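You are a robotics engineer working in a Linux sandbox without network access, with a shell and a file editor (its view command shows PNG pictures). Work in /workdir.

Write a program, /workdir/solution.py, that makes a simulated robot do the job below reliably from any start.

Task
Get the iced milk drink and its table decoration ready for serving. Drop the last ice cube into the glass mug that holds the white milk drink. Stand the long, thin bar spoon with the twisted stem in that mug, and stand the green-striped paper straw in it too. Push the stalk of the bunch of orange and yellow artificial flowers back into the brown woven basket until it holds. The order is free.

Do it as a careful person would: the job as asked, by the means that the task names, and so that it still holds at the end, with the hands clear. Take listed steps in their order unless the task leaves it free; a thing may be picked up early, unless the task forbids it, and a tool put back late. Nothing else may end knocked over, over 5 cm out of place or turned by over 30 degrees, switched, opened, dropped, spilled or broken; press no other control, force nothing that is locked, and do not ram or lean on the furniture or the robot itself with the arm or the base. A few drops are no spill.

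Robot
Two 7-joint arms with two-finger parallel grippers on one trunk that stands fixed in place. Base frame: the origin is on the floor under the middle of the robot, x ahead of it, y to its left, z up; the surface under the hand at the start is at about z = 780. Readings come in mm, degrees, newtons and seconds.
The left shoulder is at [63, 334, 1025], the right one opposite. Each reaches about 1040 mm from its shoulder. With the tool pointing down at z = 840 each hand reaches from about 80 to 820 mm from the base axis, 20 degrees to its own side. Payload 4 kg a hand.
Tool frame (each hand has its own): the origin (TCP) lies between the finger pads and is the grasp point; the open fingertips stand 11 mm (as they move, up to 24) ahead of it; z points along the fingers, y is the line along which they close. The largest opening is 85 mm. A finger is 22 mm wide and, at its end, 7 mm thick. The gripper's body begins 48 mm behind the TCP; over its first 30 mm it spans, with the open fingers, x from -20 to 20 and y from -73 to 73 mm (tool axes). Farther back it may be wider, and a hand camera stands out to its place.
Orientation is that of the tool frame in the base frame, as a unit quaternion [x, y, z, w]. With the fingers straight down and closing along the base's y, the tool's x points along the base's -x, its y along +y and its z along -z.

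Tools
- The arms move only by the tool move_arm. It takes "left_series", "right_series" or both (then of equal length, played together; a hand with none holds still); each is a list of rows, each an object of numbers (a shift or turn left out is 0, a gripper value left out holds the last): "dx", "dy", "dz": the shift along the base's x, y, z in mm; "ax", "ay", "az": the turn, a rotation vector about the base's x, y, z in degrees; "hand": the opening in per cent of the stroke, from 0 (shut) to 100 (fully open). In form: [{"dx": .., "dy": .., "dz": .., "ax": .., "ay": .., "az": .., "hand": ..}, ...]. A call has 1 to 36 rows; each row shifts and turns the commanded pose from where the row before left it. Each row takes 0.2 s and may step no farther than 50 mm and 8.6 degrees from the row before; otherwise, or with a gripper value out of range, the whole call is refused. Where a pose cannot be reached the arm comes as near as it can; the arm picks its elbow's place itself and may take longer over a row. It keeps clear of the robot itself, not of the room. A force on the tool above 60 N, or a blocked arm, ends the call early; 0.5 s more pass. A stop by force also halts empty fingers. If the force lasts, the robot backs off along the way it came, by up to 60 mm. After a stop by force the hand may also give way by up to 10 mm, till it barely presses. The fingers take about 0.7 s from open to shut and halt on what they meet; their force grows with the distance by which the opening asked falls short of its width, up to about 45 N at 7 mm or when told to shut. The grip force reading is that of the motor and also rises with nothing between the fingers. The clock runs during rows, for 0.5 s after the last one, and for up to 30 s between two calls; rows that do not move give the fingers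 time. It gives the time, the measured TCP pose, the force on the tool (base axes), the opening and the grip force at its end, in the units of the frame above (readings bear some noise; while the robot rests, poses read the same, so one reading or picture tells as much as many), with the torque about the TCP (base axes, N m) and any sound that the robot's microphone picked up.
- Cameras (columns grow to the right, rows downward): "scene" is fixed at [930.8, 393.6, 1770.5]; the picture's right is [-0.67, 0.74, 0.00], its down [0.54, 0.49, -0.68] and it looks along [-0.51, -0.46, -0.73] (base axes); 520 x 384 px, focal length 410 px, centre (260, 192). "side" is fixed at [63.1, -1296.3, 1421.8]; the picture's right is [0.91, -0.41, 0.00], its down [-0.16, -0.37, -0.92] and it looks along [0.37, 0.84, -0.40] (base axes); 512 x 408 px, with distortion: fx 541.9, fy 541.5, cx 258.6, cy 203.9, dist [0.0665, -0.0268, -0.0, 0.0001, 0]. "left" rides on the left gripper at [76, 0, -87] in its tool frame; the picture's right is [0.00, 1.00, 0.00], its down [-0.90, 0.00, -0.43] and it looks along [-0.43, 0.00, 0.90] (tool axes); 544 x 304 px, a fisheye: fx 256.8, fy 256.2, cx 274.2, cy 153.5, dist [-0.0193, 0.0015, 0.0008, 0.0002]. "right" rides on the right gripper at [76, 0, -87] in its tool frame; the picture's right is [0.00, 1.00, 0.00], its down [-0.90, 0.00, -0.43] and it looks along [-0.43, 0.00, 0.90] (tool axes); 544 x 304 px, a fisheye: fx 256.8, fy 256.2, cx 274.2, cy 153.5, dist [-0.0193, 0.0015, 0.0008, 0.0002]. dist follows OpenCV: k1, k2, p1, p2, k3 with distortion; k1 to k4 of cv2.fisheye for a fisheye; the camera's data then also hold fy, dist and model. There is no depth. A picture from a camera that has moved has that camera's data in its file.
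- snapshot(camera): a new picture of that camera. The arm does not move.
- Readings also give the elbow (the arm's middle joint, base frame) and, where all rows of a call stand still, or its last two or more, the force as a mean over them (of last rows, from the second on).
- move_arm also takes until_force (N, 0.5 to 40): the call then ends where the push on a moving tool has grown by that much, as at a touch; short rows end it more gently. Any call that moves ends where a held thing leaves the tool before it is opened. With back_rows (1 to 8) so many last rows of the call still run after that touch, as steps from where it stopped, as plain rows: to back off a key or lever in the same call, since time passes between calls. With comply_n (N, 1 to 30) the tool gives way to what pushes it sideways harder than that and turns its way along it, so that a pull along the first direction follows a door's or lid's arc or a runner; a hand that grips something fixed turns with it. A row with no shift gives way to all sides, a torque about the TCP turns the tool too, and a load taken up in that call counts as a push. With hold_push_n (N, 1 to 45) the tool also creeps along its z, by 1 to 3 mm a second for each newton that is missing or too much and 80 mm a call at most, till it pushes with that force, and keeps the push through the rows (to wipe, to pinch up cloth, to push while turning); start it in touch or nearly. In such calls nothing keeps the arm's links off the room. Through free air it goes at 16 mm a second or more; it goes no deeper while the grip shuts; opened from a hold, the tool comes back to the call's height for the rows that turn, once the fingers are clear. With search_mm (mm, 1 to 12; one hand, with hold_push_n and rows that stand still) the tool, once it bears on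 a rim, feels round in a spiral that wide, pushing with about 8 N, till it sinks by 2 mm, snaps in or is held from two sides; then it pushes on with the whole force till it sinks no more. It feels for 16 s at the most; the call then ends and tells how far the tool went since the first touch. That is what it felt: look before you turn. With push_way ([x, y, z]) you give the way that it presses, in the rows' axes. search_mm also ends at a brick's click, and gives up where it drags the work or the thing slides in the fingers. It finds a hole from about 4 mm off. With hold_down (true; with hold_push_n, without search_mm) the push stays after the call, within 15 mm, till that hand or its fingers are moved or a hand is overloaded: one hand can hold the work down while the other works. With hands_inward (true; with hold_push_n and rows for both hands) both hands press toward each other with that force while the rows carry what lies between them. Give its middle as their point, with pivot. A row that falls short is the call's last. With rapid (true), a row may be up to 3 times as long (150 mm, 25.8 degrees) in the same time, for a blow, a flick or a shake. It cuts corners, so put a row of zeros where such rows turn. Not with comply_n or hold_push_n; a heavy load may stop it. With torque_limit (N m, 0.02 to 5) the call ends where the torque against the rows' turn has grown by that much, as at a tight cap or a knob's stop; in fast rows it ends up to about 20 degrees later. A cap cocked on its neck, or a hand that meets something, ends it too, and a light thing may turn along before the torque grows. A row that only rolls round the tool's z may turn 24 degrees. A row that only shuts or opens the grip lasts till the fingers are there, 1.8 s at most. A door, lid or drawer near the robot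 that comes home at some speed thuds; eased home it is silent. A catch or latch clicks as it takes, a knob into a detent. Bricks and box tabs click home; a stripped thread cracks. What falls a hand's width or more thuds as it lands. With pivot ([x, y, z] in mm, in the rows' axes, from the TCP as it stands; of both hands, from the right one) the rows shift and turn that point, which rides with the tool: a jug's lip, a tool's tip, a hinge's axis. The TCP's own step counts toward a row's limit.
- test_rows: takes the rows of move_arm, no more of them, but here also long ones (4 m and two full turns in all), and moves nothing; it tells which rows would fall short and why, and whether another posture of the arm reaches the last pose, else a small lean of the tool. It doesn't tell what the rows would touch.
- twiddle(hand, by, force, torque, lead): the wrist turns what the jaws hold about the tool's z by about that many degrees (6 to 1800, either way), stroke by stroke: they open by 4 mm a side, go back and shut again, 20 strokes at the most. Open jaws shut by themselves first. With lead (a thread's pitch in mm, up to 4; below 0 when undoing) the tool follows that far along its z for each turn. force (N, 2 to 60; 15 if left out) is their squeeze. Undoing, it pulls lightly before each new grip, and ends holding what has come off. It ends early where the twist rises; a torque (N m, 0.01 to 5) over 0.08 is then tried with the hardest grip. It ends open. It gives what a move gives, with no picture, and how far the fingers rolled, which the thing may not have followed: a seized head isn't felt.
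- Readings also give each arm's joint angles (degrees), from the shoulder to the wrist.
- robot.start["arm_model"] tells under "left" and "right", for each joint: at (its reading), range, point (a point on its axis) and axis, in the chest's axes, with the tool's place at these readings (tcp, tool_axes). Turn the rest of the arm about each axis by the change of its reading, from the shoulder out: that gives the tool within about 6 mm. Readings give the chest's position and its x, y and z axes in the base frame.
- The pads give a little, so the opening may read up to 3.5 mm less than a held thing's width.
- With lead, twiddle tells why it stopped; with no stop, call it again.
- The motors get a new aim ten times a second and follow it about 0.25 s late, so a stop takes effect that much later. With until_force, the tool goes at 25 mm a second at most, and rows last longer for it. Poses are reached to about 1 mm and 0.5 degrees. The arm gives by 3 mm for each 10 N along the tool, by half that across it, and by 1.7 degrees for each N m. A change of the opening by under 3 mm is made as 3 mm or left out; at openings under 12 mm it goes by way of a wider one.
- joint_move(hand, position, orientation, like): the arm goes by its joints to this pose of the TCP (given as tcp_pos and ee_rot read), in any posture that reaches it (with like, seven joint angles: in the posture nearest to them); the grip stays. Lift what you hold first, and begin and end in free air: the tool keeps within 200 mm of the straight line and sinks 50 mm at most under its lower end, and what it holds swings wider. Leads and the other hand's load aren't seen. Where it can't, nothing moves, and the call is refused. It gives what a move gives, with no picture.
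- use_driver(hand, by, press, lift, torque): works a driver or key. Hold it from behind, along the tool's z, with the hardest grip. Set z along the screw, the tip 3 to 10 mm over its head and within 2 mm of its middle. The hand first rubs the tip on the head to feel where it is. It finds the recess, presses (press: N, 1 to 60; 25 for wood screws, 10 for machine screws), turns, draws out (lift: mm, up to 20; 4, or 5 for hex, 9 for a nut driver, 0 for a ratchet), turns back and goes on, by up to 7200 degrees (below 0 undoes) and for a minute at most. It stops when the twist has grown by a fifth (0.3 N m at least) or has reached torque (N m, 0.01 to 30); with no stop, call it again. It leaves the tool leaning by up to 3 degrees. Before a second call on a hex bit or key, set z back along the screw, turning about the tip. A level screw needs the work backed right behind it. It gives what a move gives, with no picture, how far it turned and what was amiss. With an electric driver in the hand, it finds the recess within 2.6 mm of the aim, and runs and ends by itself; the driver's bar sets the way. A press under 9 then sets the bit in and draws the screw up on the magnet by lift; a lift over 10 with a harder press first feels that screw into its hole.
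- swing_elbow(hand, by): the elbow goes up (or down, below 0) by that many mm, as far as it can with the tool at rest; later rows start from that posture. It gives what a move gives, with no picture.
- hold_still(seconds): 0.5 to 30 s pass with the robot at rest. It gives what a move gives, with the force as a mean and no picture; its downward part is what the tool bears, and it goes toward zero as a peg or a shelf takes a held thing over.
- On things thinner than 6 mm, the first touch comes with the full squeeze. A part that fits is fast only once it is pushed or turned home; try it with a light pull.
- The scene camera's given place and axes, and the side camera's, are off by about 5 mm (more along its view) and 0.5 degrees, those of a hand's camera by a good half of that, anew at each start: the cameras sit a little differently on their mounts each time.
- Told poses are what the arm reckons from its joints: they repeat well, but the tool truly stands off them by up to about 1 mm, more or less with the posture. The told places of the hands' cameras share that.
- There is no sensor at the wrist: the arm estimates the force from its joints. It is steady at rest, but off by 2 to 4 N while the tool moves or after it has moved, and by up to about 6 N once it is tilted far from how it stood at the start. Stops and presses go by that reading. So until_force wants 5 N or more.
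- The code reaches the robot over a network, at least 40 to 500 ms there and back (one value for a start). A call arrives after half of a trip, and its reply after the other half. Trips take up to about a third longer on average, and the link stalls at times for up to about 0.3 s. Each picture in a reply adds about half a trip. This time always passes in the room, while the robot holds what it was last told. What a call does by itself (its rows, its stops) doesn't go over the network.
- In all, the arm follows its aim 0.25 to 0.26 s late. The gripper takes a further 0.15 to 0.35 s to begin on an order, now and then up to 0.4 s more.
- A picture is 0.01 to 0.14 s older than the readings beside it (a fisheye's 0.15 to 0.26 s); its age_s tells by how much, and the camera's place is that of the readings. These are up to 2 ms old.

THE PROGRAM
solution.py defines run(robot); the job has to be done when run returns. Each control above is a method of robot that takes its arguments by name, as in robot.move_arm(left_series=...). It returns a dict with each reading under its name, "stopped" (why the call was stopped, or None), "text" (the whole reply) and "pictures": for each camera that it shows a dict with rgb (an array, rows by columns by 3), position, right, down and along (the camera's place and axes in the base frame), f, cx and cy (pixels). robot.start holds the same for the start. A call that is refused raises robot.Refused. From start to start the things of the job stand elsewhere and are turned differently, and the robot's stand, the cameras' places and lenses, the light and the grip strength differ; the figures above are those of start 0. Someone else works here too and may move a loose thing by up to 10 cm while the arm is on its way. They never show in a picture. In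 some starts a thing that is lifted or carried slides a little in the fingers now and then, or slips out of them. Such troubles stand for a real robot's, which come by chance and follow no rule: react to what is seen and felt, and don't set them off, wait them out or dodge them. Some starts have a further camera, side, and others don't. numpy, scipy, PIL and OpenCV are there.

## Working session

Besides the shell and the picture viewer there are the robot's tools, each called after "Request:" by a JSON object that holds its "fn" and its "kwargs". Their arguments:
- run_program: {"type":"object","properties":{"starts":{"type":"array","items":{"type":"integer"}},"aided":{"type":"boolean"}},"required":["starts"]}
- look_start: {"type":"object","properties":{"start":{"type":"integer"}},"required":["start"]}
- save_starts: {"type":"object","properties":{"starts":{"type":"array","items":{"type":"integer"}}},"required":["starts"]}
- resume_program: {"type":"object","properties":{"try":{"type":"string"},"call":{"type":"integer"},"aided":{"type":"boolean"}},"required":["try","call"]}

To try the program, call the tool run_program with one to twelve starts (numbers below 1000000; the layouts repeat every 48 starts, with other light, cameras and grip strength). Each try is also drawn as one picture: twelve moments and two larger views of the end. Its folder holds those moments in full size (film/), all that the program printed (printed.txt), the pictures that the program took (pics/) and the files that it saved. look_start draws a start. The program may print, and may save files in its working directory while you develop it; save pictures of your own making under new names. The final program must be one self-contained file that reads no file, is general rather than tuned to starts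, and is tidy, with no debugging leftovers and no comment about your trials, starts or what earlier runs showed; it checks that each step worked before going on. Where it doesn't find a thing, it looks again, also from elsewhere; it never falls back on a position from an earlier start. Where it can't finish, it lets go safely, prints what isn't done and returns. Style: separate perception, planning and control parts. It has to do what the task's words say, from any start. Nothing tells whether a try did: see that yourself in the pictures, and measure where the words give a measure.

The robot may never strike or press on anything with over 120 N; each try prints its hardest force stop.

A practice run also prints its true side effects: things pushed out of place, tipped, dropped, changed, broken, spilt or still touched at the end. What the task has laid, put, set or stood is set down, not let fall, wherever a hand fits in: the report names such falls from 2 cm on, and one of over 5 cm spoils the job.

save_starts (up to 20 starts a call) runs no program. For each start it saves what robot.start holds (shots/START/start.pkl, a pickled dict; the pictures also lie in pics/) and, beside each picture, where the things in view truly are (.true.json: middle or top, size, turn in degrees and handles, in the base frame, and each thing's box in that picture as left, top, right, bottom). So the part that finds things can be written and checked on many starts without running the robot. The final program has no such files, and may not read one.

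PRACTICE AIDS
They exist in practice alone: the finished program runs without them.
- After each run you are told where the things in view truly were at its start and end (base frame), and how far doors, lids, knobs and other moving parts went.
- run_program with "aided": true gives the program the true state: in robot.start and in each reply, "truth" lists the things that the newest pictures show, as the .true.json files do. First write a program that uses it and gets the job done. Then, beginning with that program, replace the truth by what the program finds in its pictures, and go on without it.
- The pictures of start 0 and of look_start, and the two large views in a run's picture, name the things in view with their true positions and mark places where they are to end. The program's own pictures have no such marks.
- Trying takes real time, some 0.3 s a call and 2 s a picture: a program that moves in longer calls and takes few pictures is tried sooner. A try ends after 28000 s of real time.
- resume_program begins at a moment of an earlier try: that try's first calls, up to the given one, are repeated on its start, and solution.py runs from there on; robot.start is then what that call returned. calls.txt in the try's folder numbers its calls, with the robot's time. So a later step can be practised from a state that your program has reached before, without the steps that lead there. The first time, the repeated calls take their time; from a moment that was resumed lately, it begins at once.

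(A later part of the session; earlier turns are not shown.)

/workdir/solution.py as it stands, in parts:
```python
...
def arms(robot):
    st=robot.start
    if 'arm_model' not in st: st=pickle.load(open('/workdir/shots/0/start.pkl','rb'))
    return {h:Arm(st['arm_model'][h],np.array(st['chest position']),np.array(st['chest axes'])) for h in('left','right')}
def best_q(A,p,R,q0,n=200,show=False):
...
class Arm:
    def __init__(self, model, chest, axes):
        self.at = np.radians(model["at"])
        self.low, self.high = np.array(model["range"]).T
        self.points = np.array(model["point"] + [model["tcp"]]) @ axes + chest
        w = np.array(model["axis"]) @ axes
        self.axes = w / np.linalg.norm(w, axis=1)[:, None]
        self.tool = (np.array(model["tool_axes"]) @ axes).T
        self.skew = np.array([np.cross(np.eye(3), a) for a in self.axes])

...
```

View /workdir/tmp/m.png

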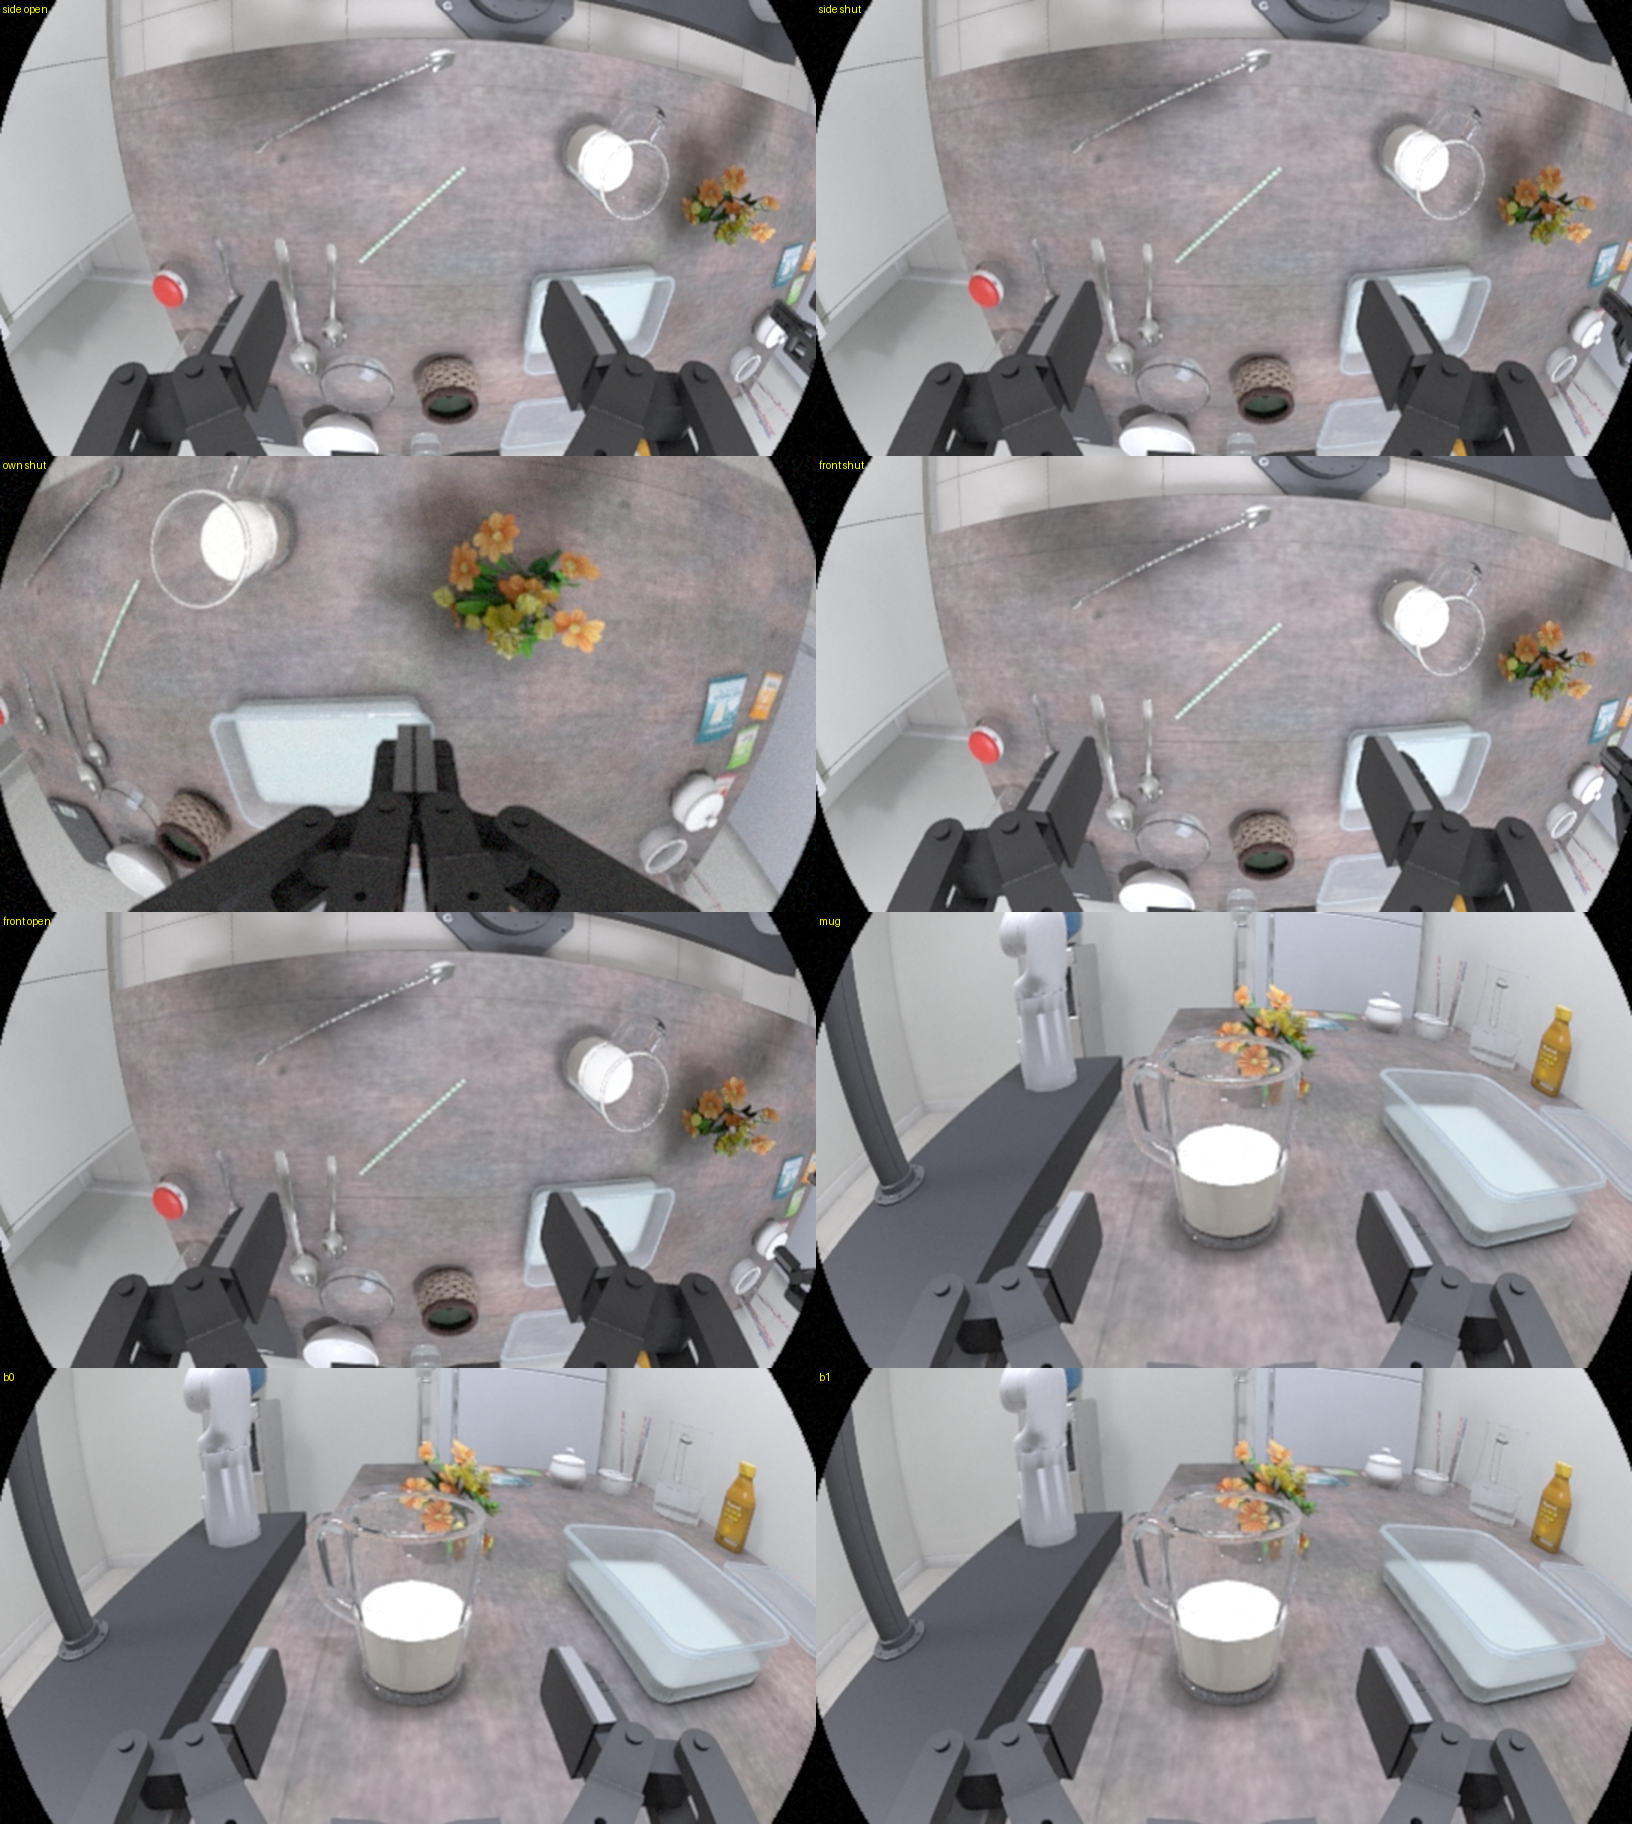

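```bash
cd /workdir; mkdir -p src; cat > src/a_head.py <<'E'
"""Serve the iced milk drink: ice cube, straw and bar spoon into the mug, flowers into the basket.

Lengths are in mm, angles in degrees, forces in N; places are in the robot's base frame.
The file has four parts: geometry, perception, planning and control, followed by the job itself.
"""
import math
from dataclasses import dataclass, field

import cv2
import numpy as np
from scipy import ndimage, optimize
from scipy.spatial.transform import Rotation

TABLE = 780.0
UP = np.array([0.0, 0.0, 1.0])
HANDS = ("left", "right")
CAMERA_AT = np.array([76.0, 0.0, -87.0])
CAMERA_PITCH = 25.5


class Trouble(Exception):
    """A step did not work out; the message says what was seen or felt."""


# ======================================================================================
# Geometry
# ======================================================================================

def unit(v):
    v = np.asarray(v, float)
    return v / np.linalg.norm(v, axis=-1, keepdims=True)


def norm(v):
    return np.linalg.norm(v, axis=-1)


def heading(azimuth, rise=0.0):
    """Unit vector with this compass direction and this angle above the horizontal."""
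    a, e = math.radians(azimuth), math.radians(rise)
    return np.array([math.cos(a) * math.cos(e), math.sin(a) * math.cos(e), math.sin(e)])


def azimuth_of(v):
    return math.degrees(math.atan2(v[1], v[0]))


def angle_between(a, b):
    return math.degrees(math.acos(np.clip(unit(a) @ unit(b), -1, 1)))


def at_height(p, z):
    return np.array([p[0], p[1], z])


def turn(axis, degrees):
    return Rotation.from_rotvec(unit(axis) * degrees, degrees=True).as_matrix()


def frame(z, x):
    """Rotation matrix with this z axis, and its x axis as near to x as it can be."""
    z, x = unit(z), np.asarray(x, float)
    x = unit(x - z * (x @ z))
    return np.column_stack([x, np.cross(z, x), z])


@dataclass
class Pose:
    p: np.ndarray
    R: np.ndarray

    @staticmethod
    def placing(local, point, R):
        """The pose with orientation R that puts a point given in tool axes at a place in the room."""
        return Pose(np.asarray(point, float) - R @ np.asarray(local, float), R)

    @staticmethod
    def looking(eye, target, top):
        """The pose that puts the hand camera at eye, aimed at target, the picture's top toward top."""
        return Pose.placing(CAMERA_AT, eye, frame(target - eye, top) @ turn([0, 1, 0], CAMERA_PITCH))

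    def to_room(self, local):
        return np.asarray(local, float) @ self.R.T + self.p

    def to_tool(self, point):
        return (np.asarray(point, float) - self.p) @ self.R

    def shifted(self, by):
        return Pose(self.p + by, self.R)

    def steps_to(self, goal, shift, angle):
        """Evenly spaced poses after this one up to goal, no farther apart than shift and angle."""
        vector = Rotation.from_matrix(goal.R @ self.R.T).as_rotvec()
        count = max(1, math.ceil(norm(goal.p - self.p) / shift), math.ceil(math.degrees(norm(vector)) / angle))
        return [Pose(self.p + (goal.p - self.p) * t, Rotation.from_rotvec(vector * t).as_matrix() @ self.R)
                for t in np.arange(1, count + 1) / count]


E
cat > src/c_plan.py <<'E'
# ======================================================================================
# Planning
# ======================================================================================

class Arm:
    """Kinematics of one arm; every method takes many postures at once."""

    def __init__(self, model, chest, chest_axes):
        self.at = np.radians(model["at"])
        self.low, self.high = np.array(model["range"]).T
        self.points = np.array(model["point"] + [model["tcp"]]) @ chest_axes + chest
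        self.axes = unit(np.array(model["axis"]) @ chest_axes)
        self.tool = (np.array(model["tool_axes"]) @ chest_axes).T
        self.skews = [np.cross(np.eye(3), axis) for axis in self.axes]
        self.shoulder = self.points[1]

    def chain(self, q):
        """Places of the joints and the TCP, the joints' axes, and the tool's orientation."""
        q = np.radians(np.atleast_2d(q)) - self.at
        sines, versines = np.sin(q)[..., None, None], 1 - np.cos(q)[..., None, None]
        rotation, points, axes = np.eye(3), [np.tile(self.points[0], (len(q), 1))], []
        for j, skew in enumerate(self.skews):
            rotation = rotation @ (np.eye(3) + sines[:, j] * skew + versines[:, j] * (skew @ skew))
            axes.append(rotation @ self.axes[j])
            points.append(points[-1] + rotation @ (self.points[j + 1] - self.points[j]))
        return np.stack(points, 1), np.stack(axes, 1), rotation @ self.tool

    def pose(self, q):
        points, _, tool = self.chain(q)
        return Pose(points[0, -1], tool[0])

    def solve(self, p, R, q, rounds, margin):
        """Least joint motion from each posture to its pose, and whether the pose was reached."""
        for i in range(rounds + 1):
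            points, axes, tool = self.chain(q)
            twist = Rotation.from_matrix(R @ tool.transpose(0, 2, 1)).as_rotvec()
            miss = np.hstack([(p - points[:, -1]) / 300, twist])
            if i == rounds:
                return q, norm(miss) < 0.004
            jacobian_t = np.concatenate([np.cross(axes, points[:, -1:] - points[:, :-1]) / 300, axes], 2)
            damping = (1e-4 + 0.05 * norm(miss) ** 2)[:, None, None] * np.eye(6)
            step = jacobian_t @ np.linalg.solve(jacobian_t.transpose(0, 2, 1) @ jacobian_t + damping, miss[..., None])
            q = np.clip(q + np.degrees(step[..., 0]), self.low + margin, self.high - margin)

    def slack(self, q):
        """Distance to the nearest joint limit."""
        return np.minimum(q - self.low, self.high - q).min(-1)


def hand_balls(opening):
    """Balls (x, y, z, radius in tool axes) that cover the hand, its camera and the wrist."""
    side = opening / 2
    pairs = [(0, side + 3, 11, 12), (0, side + 6, -10, 14), (0, side + 12, -32, 22), (0, side / 2 + 26, -60, 25),
             (58, 24, -165, 26)]
    singles = [(0, 0, -80, 40), (0, 0, -120, 44), (0, 0, -165, 48), (0, 0, -215, 48), (0, 0, -265, 48),
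               (84, 0, -98, 25), (55, 0, -118, 20)]
    return np.array(pairs + [(x, -y, z, r) for x, y, z, r in pairs] + singles, float)


def rod_balls(a, b, radius):
    """Balls along the line from a to b."""
    count = max(2, math.ceil(norm(np.subtract(b, a)) / max(radius, 15)) + 1)
    return np.column_stack([np.linspace(a, b, count), np.full(count, radius)])


@dataclass
class Room:
    """What one arm has to keep clear of, and what it carries."""
    other_arm: np.ndarray
    things: np.ndarray
    load: np.ndarray = field(default_factory=lambda: np.zeros((0, 4)))
    opening: float = 85.0


class Planner:
    """Chooses postures and finds ways between them."""

    CRUISE = TABLE + 160
    UNSEEN = TABLE + 80
    STAND = TABLE - 35
    LINK_RADIUS = 55.0
    POST_RADIUS = 35.0
    WEIGHTS = np.array([1.0, 1.0, 0.7, 0.7, 0.6, 0.6, 0.5])

    def __init__(self, start):
        chest, axes = np.array(start["chest position"]), np.array(start["chest axes"])
        self.arms = {hand: Arm(start["arm_model"][hand], chest, axes) for hand in HANDS}
        self.random = np.random.default_rng(0)

    def balls(self, hand, q, opening=85.0, load=np.zeros((0, 4))):
        """Centres and radii of the balls of the links, the hand and the load, and how many are of the links."""
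        points, _, tool = self.arms[hand].chain(q)
        shoulder, elbow, wrist = points[:, 1:2], points[:, 3:4], points[:, 5:6]
        links = np.concatenate([shoulder + (elbow - shoulder) * np.linspace(0, 1, 7)[:, None],
                                elbow + (wrist - elbow) * np.linspace(0.2, 1, 5)[:, None]], 1)
        local = np.vstack([hand_balls(opening), load])
        carried = local[:, :3] @ tool.transpose(0, 2, 1) + points[:, -1:]
        radii = np.concatenate([np.full(links.shape[1], self.LINK_RADIUS), local[:, 3]])
        return np.concatenate([links, carried], 1), radii, links.shape[1]

    def column(self, hand):
        shoulder = self.arms[hand].shoulder
        return rod_balls(at_height(shoulder, self.STAND), shoulder, self.LINK_RADIUS)

    def whole_arm(self, hand, q, load=np.zeros((0, 4))):
        centres, radii, _ = self.balls(hand, q, load=load)
        return np.vstack([np.column_stack([centres[0], radii]), self.column(hand)])

    def gap(self, hand, q, room, cruising):
        """Least free space of each posture; only a cruising hand has to stay above all that stands on the table."""
        centres, radii, links = self.balls(hand, q, room.opening, room.load)
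        lowest, over_table = centres[..., 2] - radii, centres[..., 0] + radii > 200
        floor = np.full(len(radii), self.CRUISE if cruising else self.UNSEEN)
        if not cruising:
            floor[links:] = np.where(np.vstack([hand_balls(0), room.load])[:, 2] > -200, -np.inf, self.UNSEEN - 20)

        def apart(part, balls):
            if not len(balls):
                return np.full(len(centres), np.inf)
            offsets = centres[:, part, None] - balls[..., :3]
            return (norm(offsets) - radii[part, None] - balls[..., 3]).min((1, 2))

        upper_arm = np.concatenate([centres[:, None, :6], np.full((len(centres), 1, 6, 1), self.LINK_RADIUS)], -1)
        return np.min([(lowest - np.where(over_table, floor, self.STAND + 20)).min(1),
                       (norm(centres[..., :2]) - radii - self.POST_RADIUS).min(1) - 25,
                       apart(slice(None), room.other_arm) - 35,
                       apart(slice(None) if cruising else slice(len(radii) - len(room.load)), room.things),
                       apart(slice(links - 2, None), self.column(hand)) - 20,
                       apart(slice(links, None), upper_arm) - 15], 0)

    def follow(self, hand, q, paths, room):
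        """Least joint slack and least free space when each posture is led along its list of poses by rows."""
        arm, length = self.arms[hand], max(map(len, paths))
        slack, gap = arm.slack(q), np.full(len(q), np.inf)
        for i in range(length):
            poses = [path[min(i, len(path) - 1)] for path in paths]
            q, reached = arm.solve(np.array([s.p for s in poses]), np.array([s.R for s in poses]), q, 4, 0)
            slack = np.where(reached, np.minimum(slack, arm.slack(q)), -1)
            gap = np.minimum(gap, self.gap(hand, q, room, False))
        return q, slack, gap

    def choose(self, hand, q_now, options, room, tries=600):
        """Ranks (option, posture) pairs. An option is (cost, poses): the arm cruises to the first pose and goes
        through the others by rows."""
        arm = self.arms[hand]
        each = max(6, tries // len(options))
        index = np.repeat(np.arange(len(options)), each)
        seeds = self.random.uniform(arm.low + 15, arm.high - 15, (len(index), 7))
        seeds[::each] = q_now
        seeds[1::each] = q_now + self.random.normal(0, 25, (len(options), 7))
        first = [poses[0] for _, poses in options]
        q, reached = arm.solve(np.array([s.p for s in first])[index], np.array([s.R for s in first])[index],
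                               seeds, 30, 4)
        q, index = q[reached], index[reached]
        if len(q):
            clear = self.gap(hand, q, room, True) > 0
            q, index = q[clear], index[clear]
        if not len(q):
            return []
        paths = {i: self.rows_of(options[i][1]) for i in set(index)}
        _, slack, gap = self.follow(hand, q, [paths[i] for i in index], room)
        elbow = arm.chain(q)[0][:, 3, 2]
        cost = (np.array([options[i][0] for i in index]) + 0.25 * norm((q - q_now) * self.WEIGHTS)
                + 4 * np.maximum(0, 18 - slack) + 3 * np.maximum(0, 25 - gap) + 0.1 * np.maximum(0, 1200 - elbow))
        return [(index[k], q[k], cost[k]) for k in np.argsort(cost) if slack[k] > 2 and gap[k] > 0]

    @staticmethod
    def rows_of(poses):
        return poses[:1] + [step for a, b in zip(poses, poses[1:]) for step in a.steps_to(b, 30, 8)]

    def route(self, hand, start, goal, room):
        """Postures between which the joints can turn evenly without touching anything, or None."""
        arm = self.arms[hand]
        least = min(0.0, self.gap(hand, start, room, True)[0] - 1)

        def free(a, b):
            count = int(np.abs(b - a).max() / 3) + 2
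            return self.gap(hand, np.linspace(a, b, count), room, True).min() >= least

        if free(start, goal):
            return [start, goal]
        trees = [[start], [goal]]
        parents = [[None], [None]]

        def grow(side, target):
            near = int(np.argmin(norm((np.array(trees[side]) - target) * self.WEIGHTS)))
            way = target - trees[side][near]
            new = trees[side][near] + way * min(1, 40 / max(norm(way), 1e-6))
            if not free(trees[side][near], new):
                return None
            trees[side].append(new)
            parents[side].append(near)
            return new

        def branch(side):
            nodes, i = [], len(trees[side]) - 1
            while i is not None:
                nodes.append(trees[side][i])
                i = parents[side][i]
            return nodes

        for i in range(400):
            target = start + (goal - start) * self.random.random() + self.random.normal(0, 20 + i / 5, 7)
            new = grow(i % 2, np.clip(target, arm.low + 5, arm.high - 5))
            met = new
            while met is not None:
                met = grow(1 - i % 2, new)
                if met is not None and np.allclose(met, new):
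                    return self.shortened(branch(0)[::-1] + branch(1)[1:], free)
        return None

    @staticmethod
    def shortened(path, free):
        short, i = [path[0]], 0
        while i < len(path) - 1:
            i = next(j for j in range(len(path) - 1, i, -1) if j == i + 1 or free(path[i], path[j]))
            short.append(path[i])
        return short

    def hops(self, hand, path):
        """Cuts a route into pieces over which the tool stays near its straight line."""
        arm, cut = self.arms[hand], []

        def split(a, b):
            track = arm.chain(np.linspace(a, b, 9))[0][:, -1]
            if np.abs(b - a).max() > 60 or norm(track - np.linspace(track[0], track[-1], 9)).max() > 35:
                split(a, (a + b) / 2)
                split((a + b) / 2, b)
            else:
                cut.append(b)

        for a, b in zip(path, path[1:]):
            split(a, b)
        return cut


E
cat > src/d_control.py <<'E'
# ======================================================================================
# Control
# ======================================================================================

class Robot:
    """Moves the arms, keeps the latest readings and knows what each hand carries."""

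    STROKE = 85.0

    def __init__(self, robot):
        self.robot = robot
        self.reading = robot.start
        self.planner = Planner(robot.start)
        self.aim = {hand: self.pose(hand) for hand in HANDS}
        self.load = {hand: np.zeros((0, 4)) for hand in HANDS}

    def pose(self, hand):
        rotation = Rotation.from_quat(self.reading[hand + "_ee_rot"]).as_matrix()
        return Pose(np.array(self.reading[hand + "_tcp_pos"]), rotation)

    def joints(self, hand):
        return np.array(self.reading[hand + "_joint angles"])

    def width(self, hand):
        return self.reading[hand + "_width"]

    def force(self, hand):
        return np.array(self.reading[hand + "_wrist_force"])

    def room(self, hand, things, opening=None):
        other = other_hand(hand)
        return Room(self.planner.whole_arm(other, self.joints(other), self.load[other]), things, self.load[hand],
                    self.width(hand) if opening is None else opening)

    def send(self, hand, rows, **options):
        self.reading = self.robot.move_arm(**{hand + "_series": rows}, **options)
        trace("rows", hand, len(rows), options, self.reading)  # DEV
        return self.reading["stopped"]

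    def move(self, hand, *goals, step=30.0, **options):
        """Leads the tool through the poses by rows; gives the reason if it was stopped."""
        poses = [self.aim[hand]]
        for goal in goals:
            poses += poses[-1].steps_to(goal, step, min(8.0, step / 3))
        rows = []
        for a, b in zip(poses, poses[1:]):
            values = np.concatenate([b.p - a.p, Rotation.from_matrix(b.R @ a.R.T).as_rotvec(degrees=True)])
            rows.append(dict(zip(("dx", "dy", "dz", "ax", "ay", "az"), map(float, values))))
        for first in range(0, len(rows), 36):
            stopped = self.send(hand, rows[first:first + 36], **options)
            if stopped:
                self.aim[hand] = self.pose(hand)
                return stopped
        self.aim[hand] = poses[-1]
        return None

    def grip(self, hand, opening):
        self.send(hand, [{"hand": float(np.clip(100 * opening / self.STROKE, 0, 100))}])
        return self.width(hand)

    def hop(self, hand, q):
        goal = self.planner.arms[hand].pose(q)
        self.reading = self.robot.joint_move(hand=hand, position=goal.p.tolist(), like=q.tolist(),
                                             orientation=Rotation.from_matrix(goal.R).as_quat().tolist())
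        trace("hop", hand, np.round(self.joints(hand) - q, 1).tolist(), "", self.reading)  # DEV
        self.aim[hand] = goal

    def travel(self, hand, options, things, opening=None):
        """Cruises to the first pose of the best option that can be reached, and gives that option's number."""
        room = self.room(hand, things, opening)
        ranked = self.planner.choose(hand, self.joints(hand), options, room)
        trace("ranked", hand, len(options), [(int(i), round(c)) for i, _, c in ranked[:4]])  # DEV
        for index, posture, _ in ranked[:6]:
            path = self.planner.route(hand, self.joints(hand), posture, self.room(hand, things))
            if path is None:
                continue
            try:
                for q in self.planner.hops(hand, path):
                    self.hop(hand, q)
            except self.robot.Refused as refusal:
                trace("refused", str(refusal))  # DEV
                continue
            return index
        raise Trouble(f"the {hand} arm finds no way to where it is needed")


def other_hand(hand):
    return HANDS[1 - HANDS.index(hand)]


E
cat > dev/devtools.py <<'E'
import pickle, time, os
LOG=[]
def trace(*a):
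    if a and isinstance(a[-1],dict) and 'clock' in a[-1]:
        r=a[-1]; h=a[1]
        extra=[l for l in r['text'].split('\n') if not l.startswith(('left_','right_','chest','clock','left joints','right joints'))]
        print(f"[{r['clock']:.1f}]",*[x for x in a[:-1] if x not in ('',{})],'p',r[h+'_tcp_pos'],'q',[round(x) for x in r[h+'_joint angles']],'F',r[h+'_wrist_force'],'w',r[h+'_width'],r[h+'_grip_force'],*extra)
    else: print('   ',*a)
def truth(r):
    T={}
    for x in r.get('truth',[]):
        if 'centre' in x: T[x['name']]=x
        else: T[x['name']+'_top']=x
    return T
def snap(bot,c,tag=''):
    r=bot.robot.snapshot(camera=c); LOG.append((tag,c,r)); pickle.dump(LOG,open('log.pkl','wb')); return r
def tell(r,*names):
    T=truth(r)
    for n,t in T.items():
        if any(k in n for k in names): print('    TRUTH',n,t.get('centre',t.get('top')),t.get('yaw'),t.get('tilt'))
NONE=np.zeros((0,4))
def fixstart(robot):
    if 'arm_model' not in robot.start: robot.start['arm_model']=pickle.load(open('/workdir/shots/0/start.pkl','rb'))['arm_model']
E
cat > dev/e3.py <<'E'
def run(robot):
    bot=Robot(robot); T=truth(robot.start)
    D=frame([0,0,-1],[-1,0,0])
    bot.travel('left',[(0,[Pose(np.array([520.,150,1080]),D)])],NONE)
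    tgt=np.array([510,150,1170.])
    bot.travel('right',[(0,[Pose.looking(tgt+[0,-330,0],tgt,UP)])],NONE); snap(bot,'right','side open')
    bot.grip('left',0)
    bot.travel('left',[(0,[Pose(np.array([520.,150,1080]),frame([0,0,-1],[0,-1,0]))])],NONE); snap(bot,'right','front shut')
    bot.grip('left',30); snap(bot,'right','front 30')
    bot.grip('left',85); snap(bot,'right','front 85')
    bot.travel('left',[(0,[Pose(np.array([350.,400,1150]),D)])],NONE)
    b=np.array(T['woven flower basket']['centre'])+[0,0,20]
    for k,eye in enumerate([b+[-100,0,240],b+[-100,100,240],b+[-60,-100,240]]):
        bot.travel('right',[(abs(t),[Pose.looking(eye,b+[t*4,0,0],[-1,0,0])]) for t in range(0,40,10)],NONE); snap(bot,'right','b%d'%k)
E
cat src/a_head.py src/c_plan.py src/d_control.py dev/devtools.py dev/e3.py > solution.py
```

```text
(no output)
```

Request:
{"fn": "run_program", "kwargs": {"starts": [0], "aided": true}}

```text
start 0: the program crashed; ended at 7 s after 9 calls; force stops 0; side effects: none; picture: runs/006_start0/film.png
truly, at the start (base frame, mm): ice cube middle [772.0, -374.0, 796.0], turned 143.0 degrees; glass mug middle [364.0, -48.0, 846.0], turned 153.0 degrees; bar spoon middle [327.0, -378.0, 784.0], turned 113.0 degrees; glass mug top [385.0, -59.0, 791.0], turned 153.0 degrees; paper straw middle [485.0, -302.0, 783.0], turned -46.0 degrees; woven flower basket middle [783.0, -237.0, 826.0], turned 39.0 degrees; artificial flower bunch middle [428.0, 204.0, 836.0], turned -138.0 degrees; clear plastic tub middle [650.0, 0.0, 812.0], turned -88.0 degrees; coconut jelly middle [649.0, 0.0, 790.0]
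truly, at the end (base frame, mm): ice cube middle [772.0, -374.0, 796.0], turned 143.0 degrees; glass mug middle [364.0, -48.0, 846.0], turned 153.0 degrees; bar spoon middle [327.0, -378.0, 784.0], turned 113.0 degrees; glass mug top [385.0, -59.0, 791.0], turned 153.0 degrees; paper straw middle [485.0, -302.0, 783.0], turned -46.0 degrees; woven flower basket middle [783.0, -237.0, 826.0], turned 39.0 degrees; artificial flower bunch middle [428.0, 204.0, 836.0], turned -138.0 degrees; clear plastic tub middle [650.0, 0.0, 812.0], turned -88.0 degrees; coconut jelly middle [649.0, 0.0, 790.0]
    ranked left 1 [(0, 7), (0, 7), (0, 10), (0, 10)]
[2.0] hop left [0.6, -0.1, 1.2, 0.2, -0.6, -0.1, 0.5] p [519.5, 150.2, 1079.4] q [17, 26, -7, 68, 3, 87, 156] F [1.5, 0.7, 1.3] w 85.2 0.2
    ranked right 1 [(0, 23), (0, 24), (0, 24), (0, 25)]
[4.1] hop right [1.1, -2.1, -2.0, -0.1, 1.7, 0.2, -3.0] p [298.4, -217.8, 1141.6] q [120, -41, 75, 92, 4, 98, 136] F [-1.6, 1.4, -0.3] w 85.2 0.1
[6.2] hop right [0.2, -3.2, -3.7, -0.1, 2.6, -1.6, -3.9] p [294.4, -146.2, 1179.8] q [127, -51, 90, 97, -21, 88, 140] F [-1.7, -0.6, -1.8] w 85.2 0.1
    refused it found no way there; nothing moved
    refused it found no way there; nothing moved
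    refused it found no way there; nothing moved
    refused it found no way there; nothing moved
    refused it found no way there; nothing moved
    refused it found no way there; nothing moved
Traceback (most recent call last):
  File "solution.py", line 453, in run
    bot.travel('right',[(0,[Pose.looking(tgt+[0,-330,0],tgt,UP)])],NONE); snap(bot,'right','side open')
    ~~~~~~~~~~^^^^^^^^^^^^^^^^^^^^^^^^^^^^^^^^^^^^^^^^^^^^^^^^^^^^^^^^^^
  File "solution.py", line 418, in travel
    raise Trouble(f"the {hand} arm finds no way to where it is needed")
<run_path>.Trouble: the right arm finds no way to where it is needed
```

```bash
cd /workdir; python3 - <<'E'
s=open('src/d_control.py').read()
s=s.replace('''                trace("refused", str(refusal))  # DEV
''','''                trace("refused", str(refusal), why(self, hand, q))  # DEV
''')
open('src/d_control.py','w').write(s)
E
cat >> dev/devtools.py <<'E'
def why(bot,hand,q):
    a=bot.pose(hand); b=bot.planner.arms[hand].pose(q)
    v=np.concatenate([b.p-a.p,Rotation.from_matrix(b.R@a.R.T).as_rotvec(degrees=True)])
    r=bot.robot.test_rows(**{hand+'_series':[dict(zip(("dx","dy","dz","ax","ay","az"),map(float,v)))]})
    P=bot.planner.arms[hand].chain(q)[0][0]
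    return f"q {np.round(q)} p {np.round(b.p)} z {np.round(b.R[:,2],2)} elbow {np.round(P[3])} wrist {np.round(P[5])} :: {r['text']}"
E
cat src/a_head.py src/c_plan.py src/d_control.py dev/devtools.py dev/e3.py > solution.py
```

```text
(no output)
```

Request:
{"fn": "run_program", "kwargs": {"starts": [0]}}

```text
start 0: the program crashed; ended at 7 s after 15 calls; force stops 0; side effects: none; picture: runs/007_start0/film.png
truly, at the start (base frame, mm): ice cube middle [772.0, -374.0, 796.0], turned 143.0 degrees; glass mug middle [364.0, -48.0, 846.0], turned 153.0 degrees; bar spoon middle [327.0, -378.0, 784.0], turned 113.0 degrees; glass mug top [385.0, -59.0, 791.0], turned 153.0 degrees; paper straw middle [485.0, -302.0, 783.0], turned -46.0 degrees; woven flower basket middle [783.0, -237.0, 826.0], turned 39.0 degrees; artificial flower bunch middle [428.0, 204.0, 836.0], turned -138.0 degrees; clear plastic tub middle [650.0, 0.0, 812.0], turned -88.0 degrees; coconut jelly middle [649.0, 0.0, 790.0]
truly, at the end (base frame, mm): ice cube middle [772.0, -374.0, 796.0], turned 143.0 degrees; glass mug middle [364.0, -48.0, 846.0], turned 153.0 degrees; bar spoon middle [327.0, -378.0, 784.0], turned 113.0 degrees; glass mug top [385.0, -59.0, 791.0], turned 153.0 degrees; paper straw middle [485.0, -302.0, 783.0], turned -46.0 degrees; woven flower basket middle [783.0, -237.0, 826.0], turned 39.0 degrees; artificial flower bunch middle [428.0, 204.0, 836.0], turned -138.0 degrees; clear plastic tub middle [650.0, 0.0, 812.0], turned -88.0 degrees; coconut jelly middle [649.0, 0.0, 790.0]
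    ranked left 1 [(0, 7), (0, 7), (0, 10), (0, 10)]
[1.9] hop left [0.3, 0.0, 0.7, 0.0, -0.4, -0.0, 0.4] p [520.2, 150.1, 1079.9] q [17, 26, -7, 67, 3, 87, 156] F [0.6, 0.4, 1.5] w 85.2 0.2
    ranked right 1 [(0, 23), (0, 24), (0, 24), (0, 25)]
[4.1] hop right [0.9, -1.9, -1.8, -0.0, 1.4, 0.1, -2.6] p [298.4, -217.9, 1141.9] q [120, -41, 76, 93, 3, 98, 136] F [-1.9, 1.1, 0.2] w 85.2 0.0
[6.1] hop right [0.1, -3.1, -3.5, 0.1, 2.4, -1.6, -3.8] p [293.8, -146.3, 1179.0] q [127, -51, 90, 98, -21, 88, 140] F [-1.5, -0.8, -1.9] w 85.2 0.1
    refused it found no way there; nothing moved q [135. -57. 110. 102. -49.  81. 148.] p [ 376.  -99. 1209.] z [-0.47  0.86  0.22] elbow [ 315. -569. 1259.] wrist [ 520. -363. 1139.] :: every row is in reach
    refused it found no way there; nothing moved q [135. -57. 110. 102. -49.  82. 147.] p [ 369.  -98. 1209.] z [-0.49  0.84  0.23] elbow [ 320. -567. 1256.] wrist [ 521. -357. 1136.] :: every row is in reach
    refused it found no way there; nothing moved q [136. -57. 111. 102. -50.  83. 147.] p [ 367.  -97. 1209.] z [-0.5   0.83  0.24] elbow [ 321. -562. 1260.] wrist [ 522. -355. 1135.] :: every row is in reach
    refused it found no way there; nothing moved q [137. -55. 114. 102. -51.  86. 147.] p [ 364.  -96. 1207.] z [-0.51  0.82  0.24] elbow [ 322. -551. 1269.] wrist [ 523. -351. 1132.] :: every row is in reach
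    refused it found no way there; nothing moved q [140. -54. 119. 102. -53.  90. 147.] p [ 359.  -95. 1205.] z [-0.54  0.81  0.25] elbow [ 326. -534. 1279.] wrist [ 525. -344. 1126.] :: every row is in reach
    refused it found no way there; nothing moved q [133. -61. 104. 103. -46.  76. 145.] p [ 379.  -99. 1210.] z [-0.46  0.86  0.23] elbow [ 319. -589. 1233.] wrist [ 520. -366. 1139.] :: every row is in reach
Traceback (most recent call last):
  File "solution.py", line 459, in run
    bot.travel('right',[(0,[Pose.looking(tgt+[0,-330,0],tgt,UP)])],NONE); snap(bot,'right','side open')
    ~~~~~~~~~~^^^^^^^^^^^^^^^^^^^^^^^^^^^^^^^^^^^^^^^^^^^^^^^^^^^^^^^^^^
  File "solution.py", line 418, in travel
    raise Trouble(f"the {hand} arm finds no way to where it is needed")
<run_path>.Trouble: the right arm finds no way to where it is needed
```

```bash
cd /workdir; cat > dev/e4.py <<'E'
def run(robot):
    bot=Robot(robot); global trace
    trace=lambda *a:None
    D=frame([0,0,-1],[-1,0,0])
    bot.travel('left',[(0,[Pose(np.array([300.,600,1150]),D)])],NONE)
    rng=np.random.default_rng(1); A=bot.planner.arms['right']; data=[]
    n=0
    while n<150:
        q0=bot.joints('right'); q=np.clip(q0+rng.normal(0,18,7),A.low+8,A.high-8)
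        room=bot.room('right',NONE)
        L=np.linspace(q0,q,9)
        if bot.planner.gap('right',L,room,True).min()<min(0,bot.planner.gap('right',q0,room,True)[0]-1): continue
        P,_,R=A.chain(L); t=P[:,-1]
        if t[-1,0]<200 or t[-1,2]>1350 or t[-1,1]<-650: continue
        if norm(t-np.linspace(t[0],t[-1],9)).max()>35: continue
        n+=1; c=bot.reading['clock']
        try: bot.hop('right',q); ok=True
        except robot.Refused as e: ok=False
        data.append((ok,q0,q,bot.joints('right'),bot.reading['clock']-c))
    pickle.dump(data,open('data.pkl','wb'))
E
cat src/a_head.py src/c_plan.py src/d_control.py dev/devtools.py dev/e4.py > solution.py
```

```text
(no output)
```

Request:
{"fn": "run_program", "kwargs": {"starts": [0], "aided": true}}

```text
start 0: the program ran to its end; ended at 337 s after 158 calls; force stops 0; side effects: none; picture: runs/008_start0/film.png
truly, at the start (base frame, mm): ice cube middle [772.0, -374.0, 796.0], turned 143.0 degrees; glass mug middle [364.0, -48.0, 846.0], turned 153.0 degrees; bar spoon middle [327.0, -378.0, 784.0], turned 113.0 degrees; glass mug top [385.0, -59.0, 791.0], turned 153.0 degrees; paper straw middle [485.0, -302.0, 783.0], turned -46.0 degrees; woven flower basket middle [783.0, -237.0, 826.0], turned 39.0 degrees; artificial flower bunch middle [428.0, 204.0, 836.0], turned -138.0 degrees; clear plastic tub middle [650.0, 0.0, 812.0], turned -88.0 degrees; coconut jelly middle [649.0, 0.0, 790.0]
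truly, at the end (base frame, mm): ice cube middle [772.0, -374.0, 796.0], turned 143.0 degrees; glass mug middle [364.0, -48.0, 846.0], turned 153.0 degrees; bar spoon middle [327.0, -378.0, 784.0], turned 113.0 degrees; glass mug top [385.0, -59.0, 791.0], turned 153.0 degrees; paper straw middle [485.0, -302.0, 783.0], turned -46.0 degrees; woven flower basket middle [783.0, -237.0, 826.0], turned 39.0 degrees; artificial flower bunch middle [428.0, 204.0, 836.0], turned -138.0 degrees
truly, parts that move: dial turns from 0 (shut) to 355 (open) degrees: 0 at the start, 0 to 0 on the way, 0 at the end; golden syrup bottle flip lid turns from 0 (shut) to 150 (open) degrees: -0 at the start, -0 to -0 on the way, -0 at the end; kitchen scale tare button slides from 0 (shut) to 2 (open) mm: -0 at the start, -0 to -0 on the way, -0 at the end
```

```bash
cd /workdir; cat > dev/load.py <<'E'
import glob,sys
sys.path.insert(0,'/workdir/dev')
for f in sorted(glob.glob('/workdir/src/*.py')): exec(compile(open(f).read(),f,'exec'))
exec(open('/workdir/dev/devtools.py').read())
np.set_printoptions(precision=2,suppress=True,linewidth=200)
def start(n): return pickle.load(open(f'/workdir/shots/{n}/start.pkl','rb'))
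E
python3 - <<'E'
exec(open('dev/load.py').read())
D=pickle.load(open(glob.glob('runs/008*/data.pkl')[0],'rb'))
A=Planner(start(0)).arms['right']
print(sum(d[0] for d in D),len(D))
for ok,q0,q,q1,dt in D:
    P,_,R=A.chain(q)
    if not ok or np.abs(q1-q).max()>9: print(ok,np.round(q0),np.round(q-q0),np.round(P[0,-1]),R[0][:,2],'el',np.round(P[0,3]),'err',np.abs(q1-q).max().round(1))
print([(round(np.abs(d[2]-d[1]).max()),round(d[4],1)) for d in D if d[0]][:30])
Z=np.array([A.chain(d[2])[2][0][2,2] for d in D if d[0]]); print(np.sort(Z)[-10:])
E
```

```text
146 150
True [-10.  15.  12.  96. -50. 103. -51.] [-22. -18. -15.   3.  15. -38. -10.] [ 484. -374. 1169.] [ 0.55  0.29 -0.78] el [  37. -322. 1445.] err 9.9
False [ -7.  34. -25.  83. -61. 105. -81.] [-18.  12.   5.   8.  -6.   4.   5.] [ 459. -151. 1158.] [-0.33  0.93  0.18] el [ 333. -459. 1318.] err 17.5
False [ -7.  34. -25.  83. -61. 105. -81.] [-25.  11.   6.  36.  -9.   4.  16.] [ 377. -169. 1160.] [-0.14  0.9   0.41] el [ 310. -491. 1323.] err 36.3
False [-83.  52. -42.  89. -60.  97. -66.] [-21.   6.  -5.  15.   8.  12.   9.] [ 296. -521. 1183.] [0.38 0.8  0.47] el [ -30. -673. 1252.] err 20.6
True [  1.   1. -44. 113.  50.  29. -85.] [ -9.  -2. -22.   7.  -3.  14. -11.] [ 390.  -82. 1057.] [ 0.65  0.07 -0.76] el [  46. -337. 1445.] err 16.0
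True [ -83.   60.  -56.  111.   -9.   93. -104.] [-33.  25. -23.  -5.  -5.  -5.  -5.] [ 252. -469. 1071.] [0.27 0.95 0.18] el [-133. -701. 1073.] err 46.6
False [ -69.   49.   -5.   86.  -71.   87. -127.] [ 28.  11.  -7.  -6.  -5.  21. -40.] [ 589. -352. 1079.] [0.2  0.94 0.26] el [ 333. -573. 1233.] err 39.8
[(23, 1.8), (14, 1.6), (19, 1.8), (30, 2.3), (29, 2.3), (16, 2.4), (26, 2.8), (36, 2.5), (30, 2.3), (24, 2.0), (52, 3.1), (21, 1.8), (14, 1.5), (23, 1.8), (33, 2.5), (44, 3.0), (16, 1.7), (32, 2.5), (16, 1.5), (19, 1.7), (31, 2.2), (41, 2.8), (21, 1.8), (18, 1.7), (20, 1.8), (38, 2.6), (27, 2.3), (18, 1.5), (41, 2.9), (34, 2.5)]
[0.25 0.26 0.37 0.37 0.39 0.39 0.6  0.7  0.76 0.9 ]
```

```bash
cd /workdir; python3 - <<'E'
exec(open('dev/load.py').read())
D=pickle.load(open(glob.glob('runs/008*/data.pkl')[0],'rb'))
A=Planner(start(0)).arms['right']
D.append((False,np.array([127, -51, 90, 98, -21, 88, 140.]),np.array([135,-57,110,102,-49,81,148.]),np.zeros(7),0))
rows=[]
for ok,q0,q,q1,dt in D:
    P,_,R=A.chain(np.linspace(q0,q,9))
    lo=min(P[0,-1,2],P[-1,-1,2])
    rows.append((P[:,5,2].min()-lo,ok,np.round(P[[0,-1],-1,2]),np.round(P[[0,-1],5,2]),np.round(P[[0,-1],3,2]),R[-1][:,2],R[-1][:,0],np.round(q),np.abs(q1-q).max().round(1)))
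rows.sort(key=lambda r:r[0])
for r in rows[:24]: print(round(r[0]),*r[1:])
print(np.percentile([r[-1] for r in rows if r[1]],[50,75,90,97]))
E
```

```text
-268 True [1311. 1300.] [1032. 1115.] [1160. 1250.] [0.2  0.78 0.6 ] [-0.13  0.63 -0.77] [-72.  58. -47.  76. -79. 109. -88.] 0.2
-256 True [1287. 1311.] [1052. 1031.] [1212. 1161.] [0.21 0.37 0.9 ] [-0.22  0.92 -0.33] [-51.  72. -63.  89. -97.  93. -68.] 0.4
-235 True [1295. 1287.] [1077. 1052.] [1236. 1212.] [-0.08  0.65  0.76] [-0.07  0.76 -0.65] [-73.  64. -60. 101. -70. 109. -62.] 0.1
-139 False [1177. 1183.] [1111. 1038.] [1288. 1252.] [0.38 0.8  0.47] [ 0.09  0.47 -0.88] [-104.   58.  -47.  104.  -52.  109.  -57.] 20.6
-128 False [1212. 1160.] [1246. 1032.] [1373. 1323.] [-0.14  0.9   0.41] [-0.72  0.19 -0.67] [-32.  45. -19. 119. -69. 109. -65.] 36.3
-120 True [1300. 1120.] [1116. 1000.] [1251. 1260.] [0.65 0.65 0.39] [-0.55  0.76 -0.34] [ -64.   56.  -10.   91.  -88.  109. -104.] 0.7
-120 True [1121. 1122.] [1001. 1068.] [1260. 1298.] [0.52 0.84 0.17] [-0.58  0.5  -0.65] [-67.  50. -12.  89. -71. 109. -92.] 0.4
-113 True [1153. 1295.] [1040. 1078.] [1231. 1234.] [-0.4   0.59  0.7 ] [-0.7   0.3  -0.65] [-49.  61. -66. 112. -67. 101. -81.] 0.5
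-113 True [1235. 1322.] [1121. 1200.] [1270. 1323.] [0.64 0.66 0.39] [-0.65  0.74 -0.19] [ -19.   45.   14.   70. -126.   90. -143.] 4.0
-80 True [1109. 1234.] [1028. 1120.] [1275. 1269.] [0.59 0.72 0.37] [-0.81  0.51  0.3 ] [ -27.   55.   -3.   64. -113.   87. -167.] 2.3
-80 True [1256. 1108.] [1201. 1028.] [1340. 1274.] [0.87 0.42 0.26] [-0.49  0.77  0.42] [ -47.   54.    9.   89. -113.  100. -155.] 3.1
-78 True [1246. 1155.] [1194. 1078.] [1401. 1326.] [0.23 0.94 0.25] [-0.81  0.04  0.59] [ -29.   45.  -32.  109.  -94.   80. -155.] 0.5
-69 True [1155. 1081.] [1078. 1012.] [1326. 1258.] [-0.42  0.88  0.22] [-0.62 -0.45  0.64] [  -7.   57.  -27.   95.  -71.   91. -167.] 0.4
-62 True [1259. 1059.] [1244.  998.] [1445. 1295.] [ 0.13 -0.97  0.2 ] [-0.82 -0.22 -0.53] [ 42.  50.   3. 111.  62. 109.  76.] 1.3
-58 True [1071. 1153.] [1013. 1040.] [1270. 1217.] [-0.63  0.68  0.37] [-0.47  0.04 -0.88] [-63.  64. -60. 111. -32. 109. -77.] 3.3
-56 False [1212. 1158.] [1246. 1102.] [1373. 1318.] [-0.33  0.93  0.18] [-0.52 -0.02 -0.86] [-24.  46. -20.  91. -67. 108. -77.] 17.5
-54 True [1123. 1275.] [1069. 1225.] [1299. 1375.] [0.76 0.63 0.16] [-0.38  0.63 -0.68] [ -87.   34.  -24.   88.  -79.  102. -109.] 1.2
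-37 False [1178. 1208.] [1272. 1140.] [1295. 1259.] [-0.47  0.86  0.22] [-0.37 -0.42  0.83] [135. -57. 110. 102. -49.  81. 148.] 148.0
-34 True [1080. 1047.] [1012. 1031.] [1258. 1232.] [-0.55  0.84  0.05] [-0.73 -0.51  0.45] [  18.   61.  -13.   71.  -78.   91. -167.] 0.4
-26 True [1212. 1165.] [1246. 1140.] [1373. 1373.] [-0.14  0.99  0.08] [-0.76 -0.05 -0.65] [-58.  35. -45. 119. -58.  92. -90.] 2.6
-22 False [1018. 1079.] [1078.  996.] [1300. 1233.] [0.2  0.94 0.26] [-0.84  0.02  0.55] [ -41.   60.  -13.   81.  -76.  108. -167.] 39.8
-15 True [1046. 1204.] [1032. 1149.] [1232. 1254.] [-0.91  0.38  0.18] [-0.39 -0.92 -0.06] [  31.   57.  -27.   57.  -71.  105. -158.] 0.9
-11 True [1122. 1177.] [1124. 1111.] [1342. 1285.] [0.46 0.86 0.21] [-0.07  0.27 -0.96] [-84.  52. -44.  89. -59.  96. -67.] 1.7
-7 True [1059. 1004.] [ 998. 1118.] [1295. 1355.] [ 0.46 -0.81 -0.37] [-0.6   0.02 -0.8 ] [ 50.  38.  -3. 101.  60.  89.  67.] 0.3
[1.9  3.18 4.6  7.53]
```

```bash
cd /workdir; python3 - <<'E'
s=open('src/d_control.py').read()
a=s.index('    def hop(self'); b=s.index('def other_hand')
s=s[:a]+'''    def hop(self, hand, q):
        """Goes to a nearby posture by the joints, or by rows where that is refused; tells whether it got there."""
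        goal = self.planner.arms[hand].pose(q)
        try:
            self.reading = self.robot.joint_move(hand=hand, position=goal.p.tolist(), like=q.tolist(),
                                                 orientation=Rotation.from_matrix(goal.R).as_quat().tolist())
            trace("hop", hand, np.abs(self.joints(hand) - q).max().round(1), "", self.reading)  # DEV
            self.aim[hand] = self.pose(hand) if self.reading["stopped"] else goal
        except self.robot.Refused:
            trace("refused")  # DEV
            self.move(hand, goal)
        return np.abs(self.joints(hand) - q).max() < 20 and norm(self.pose(hand).p - goal.p) < 10

    def travel(self, hand, options, things, opening=None):
        """Cruises to the first pose of the best option that can be reached, and gives that option's number."""
        for _ in range(4):
            ranked = self.planner.choose(hand, self.joints(hand), options, self.room(hand, things, opening))
            trace("ranked", hand, len(options), [(int(i), round(c)) for i, _, c in ranked[:4]])  # DEV
            for index, posture, _ in ranked[:5]:
                path = self.planner.route(hand, self.joints(hand), posture, self.room(hand, things))
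                if path is None:
                    continue
                if all(self.hop(hand, q) for q in self.planner.hops(hand, path)):
                    return index
                break
        raise Trouble(f"the {hand} arm finds no way to where it is needed")


'''+s[b:]
open('src/d_control.py','w').write(s)
E
cat src/a_head.py src/c_plan.py src/d_control.py dev/devtools.py dev/e3.py > solution.py
```

```text
(no output)
```

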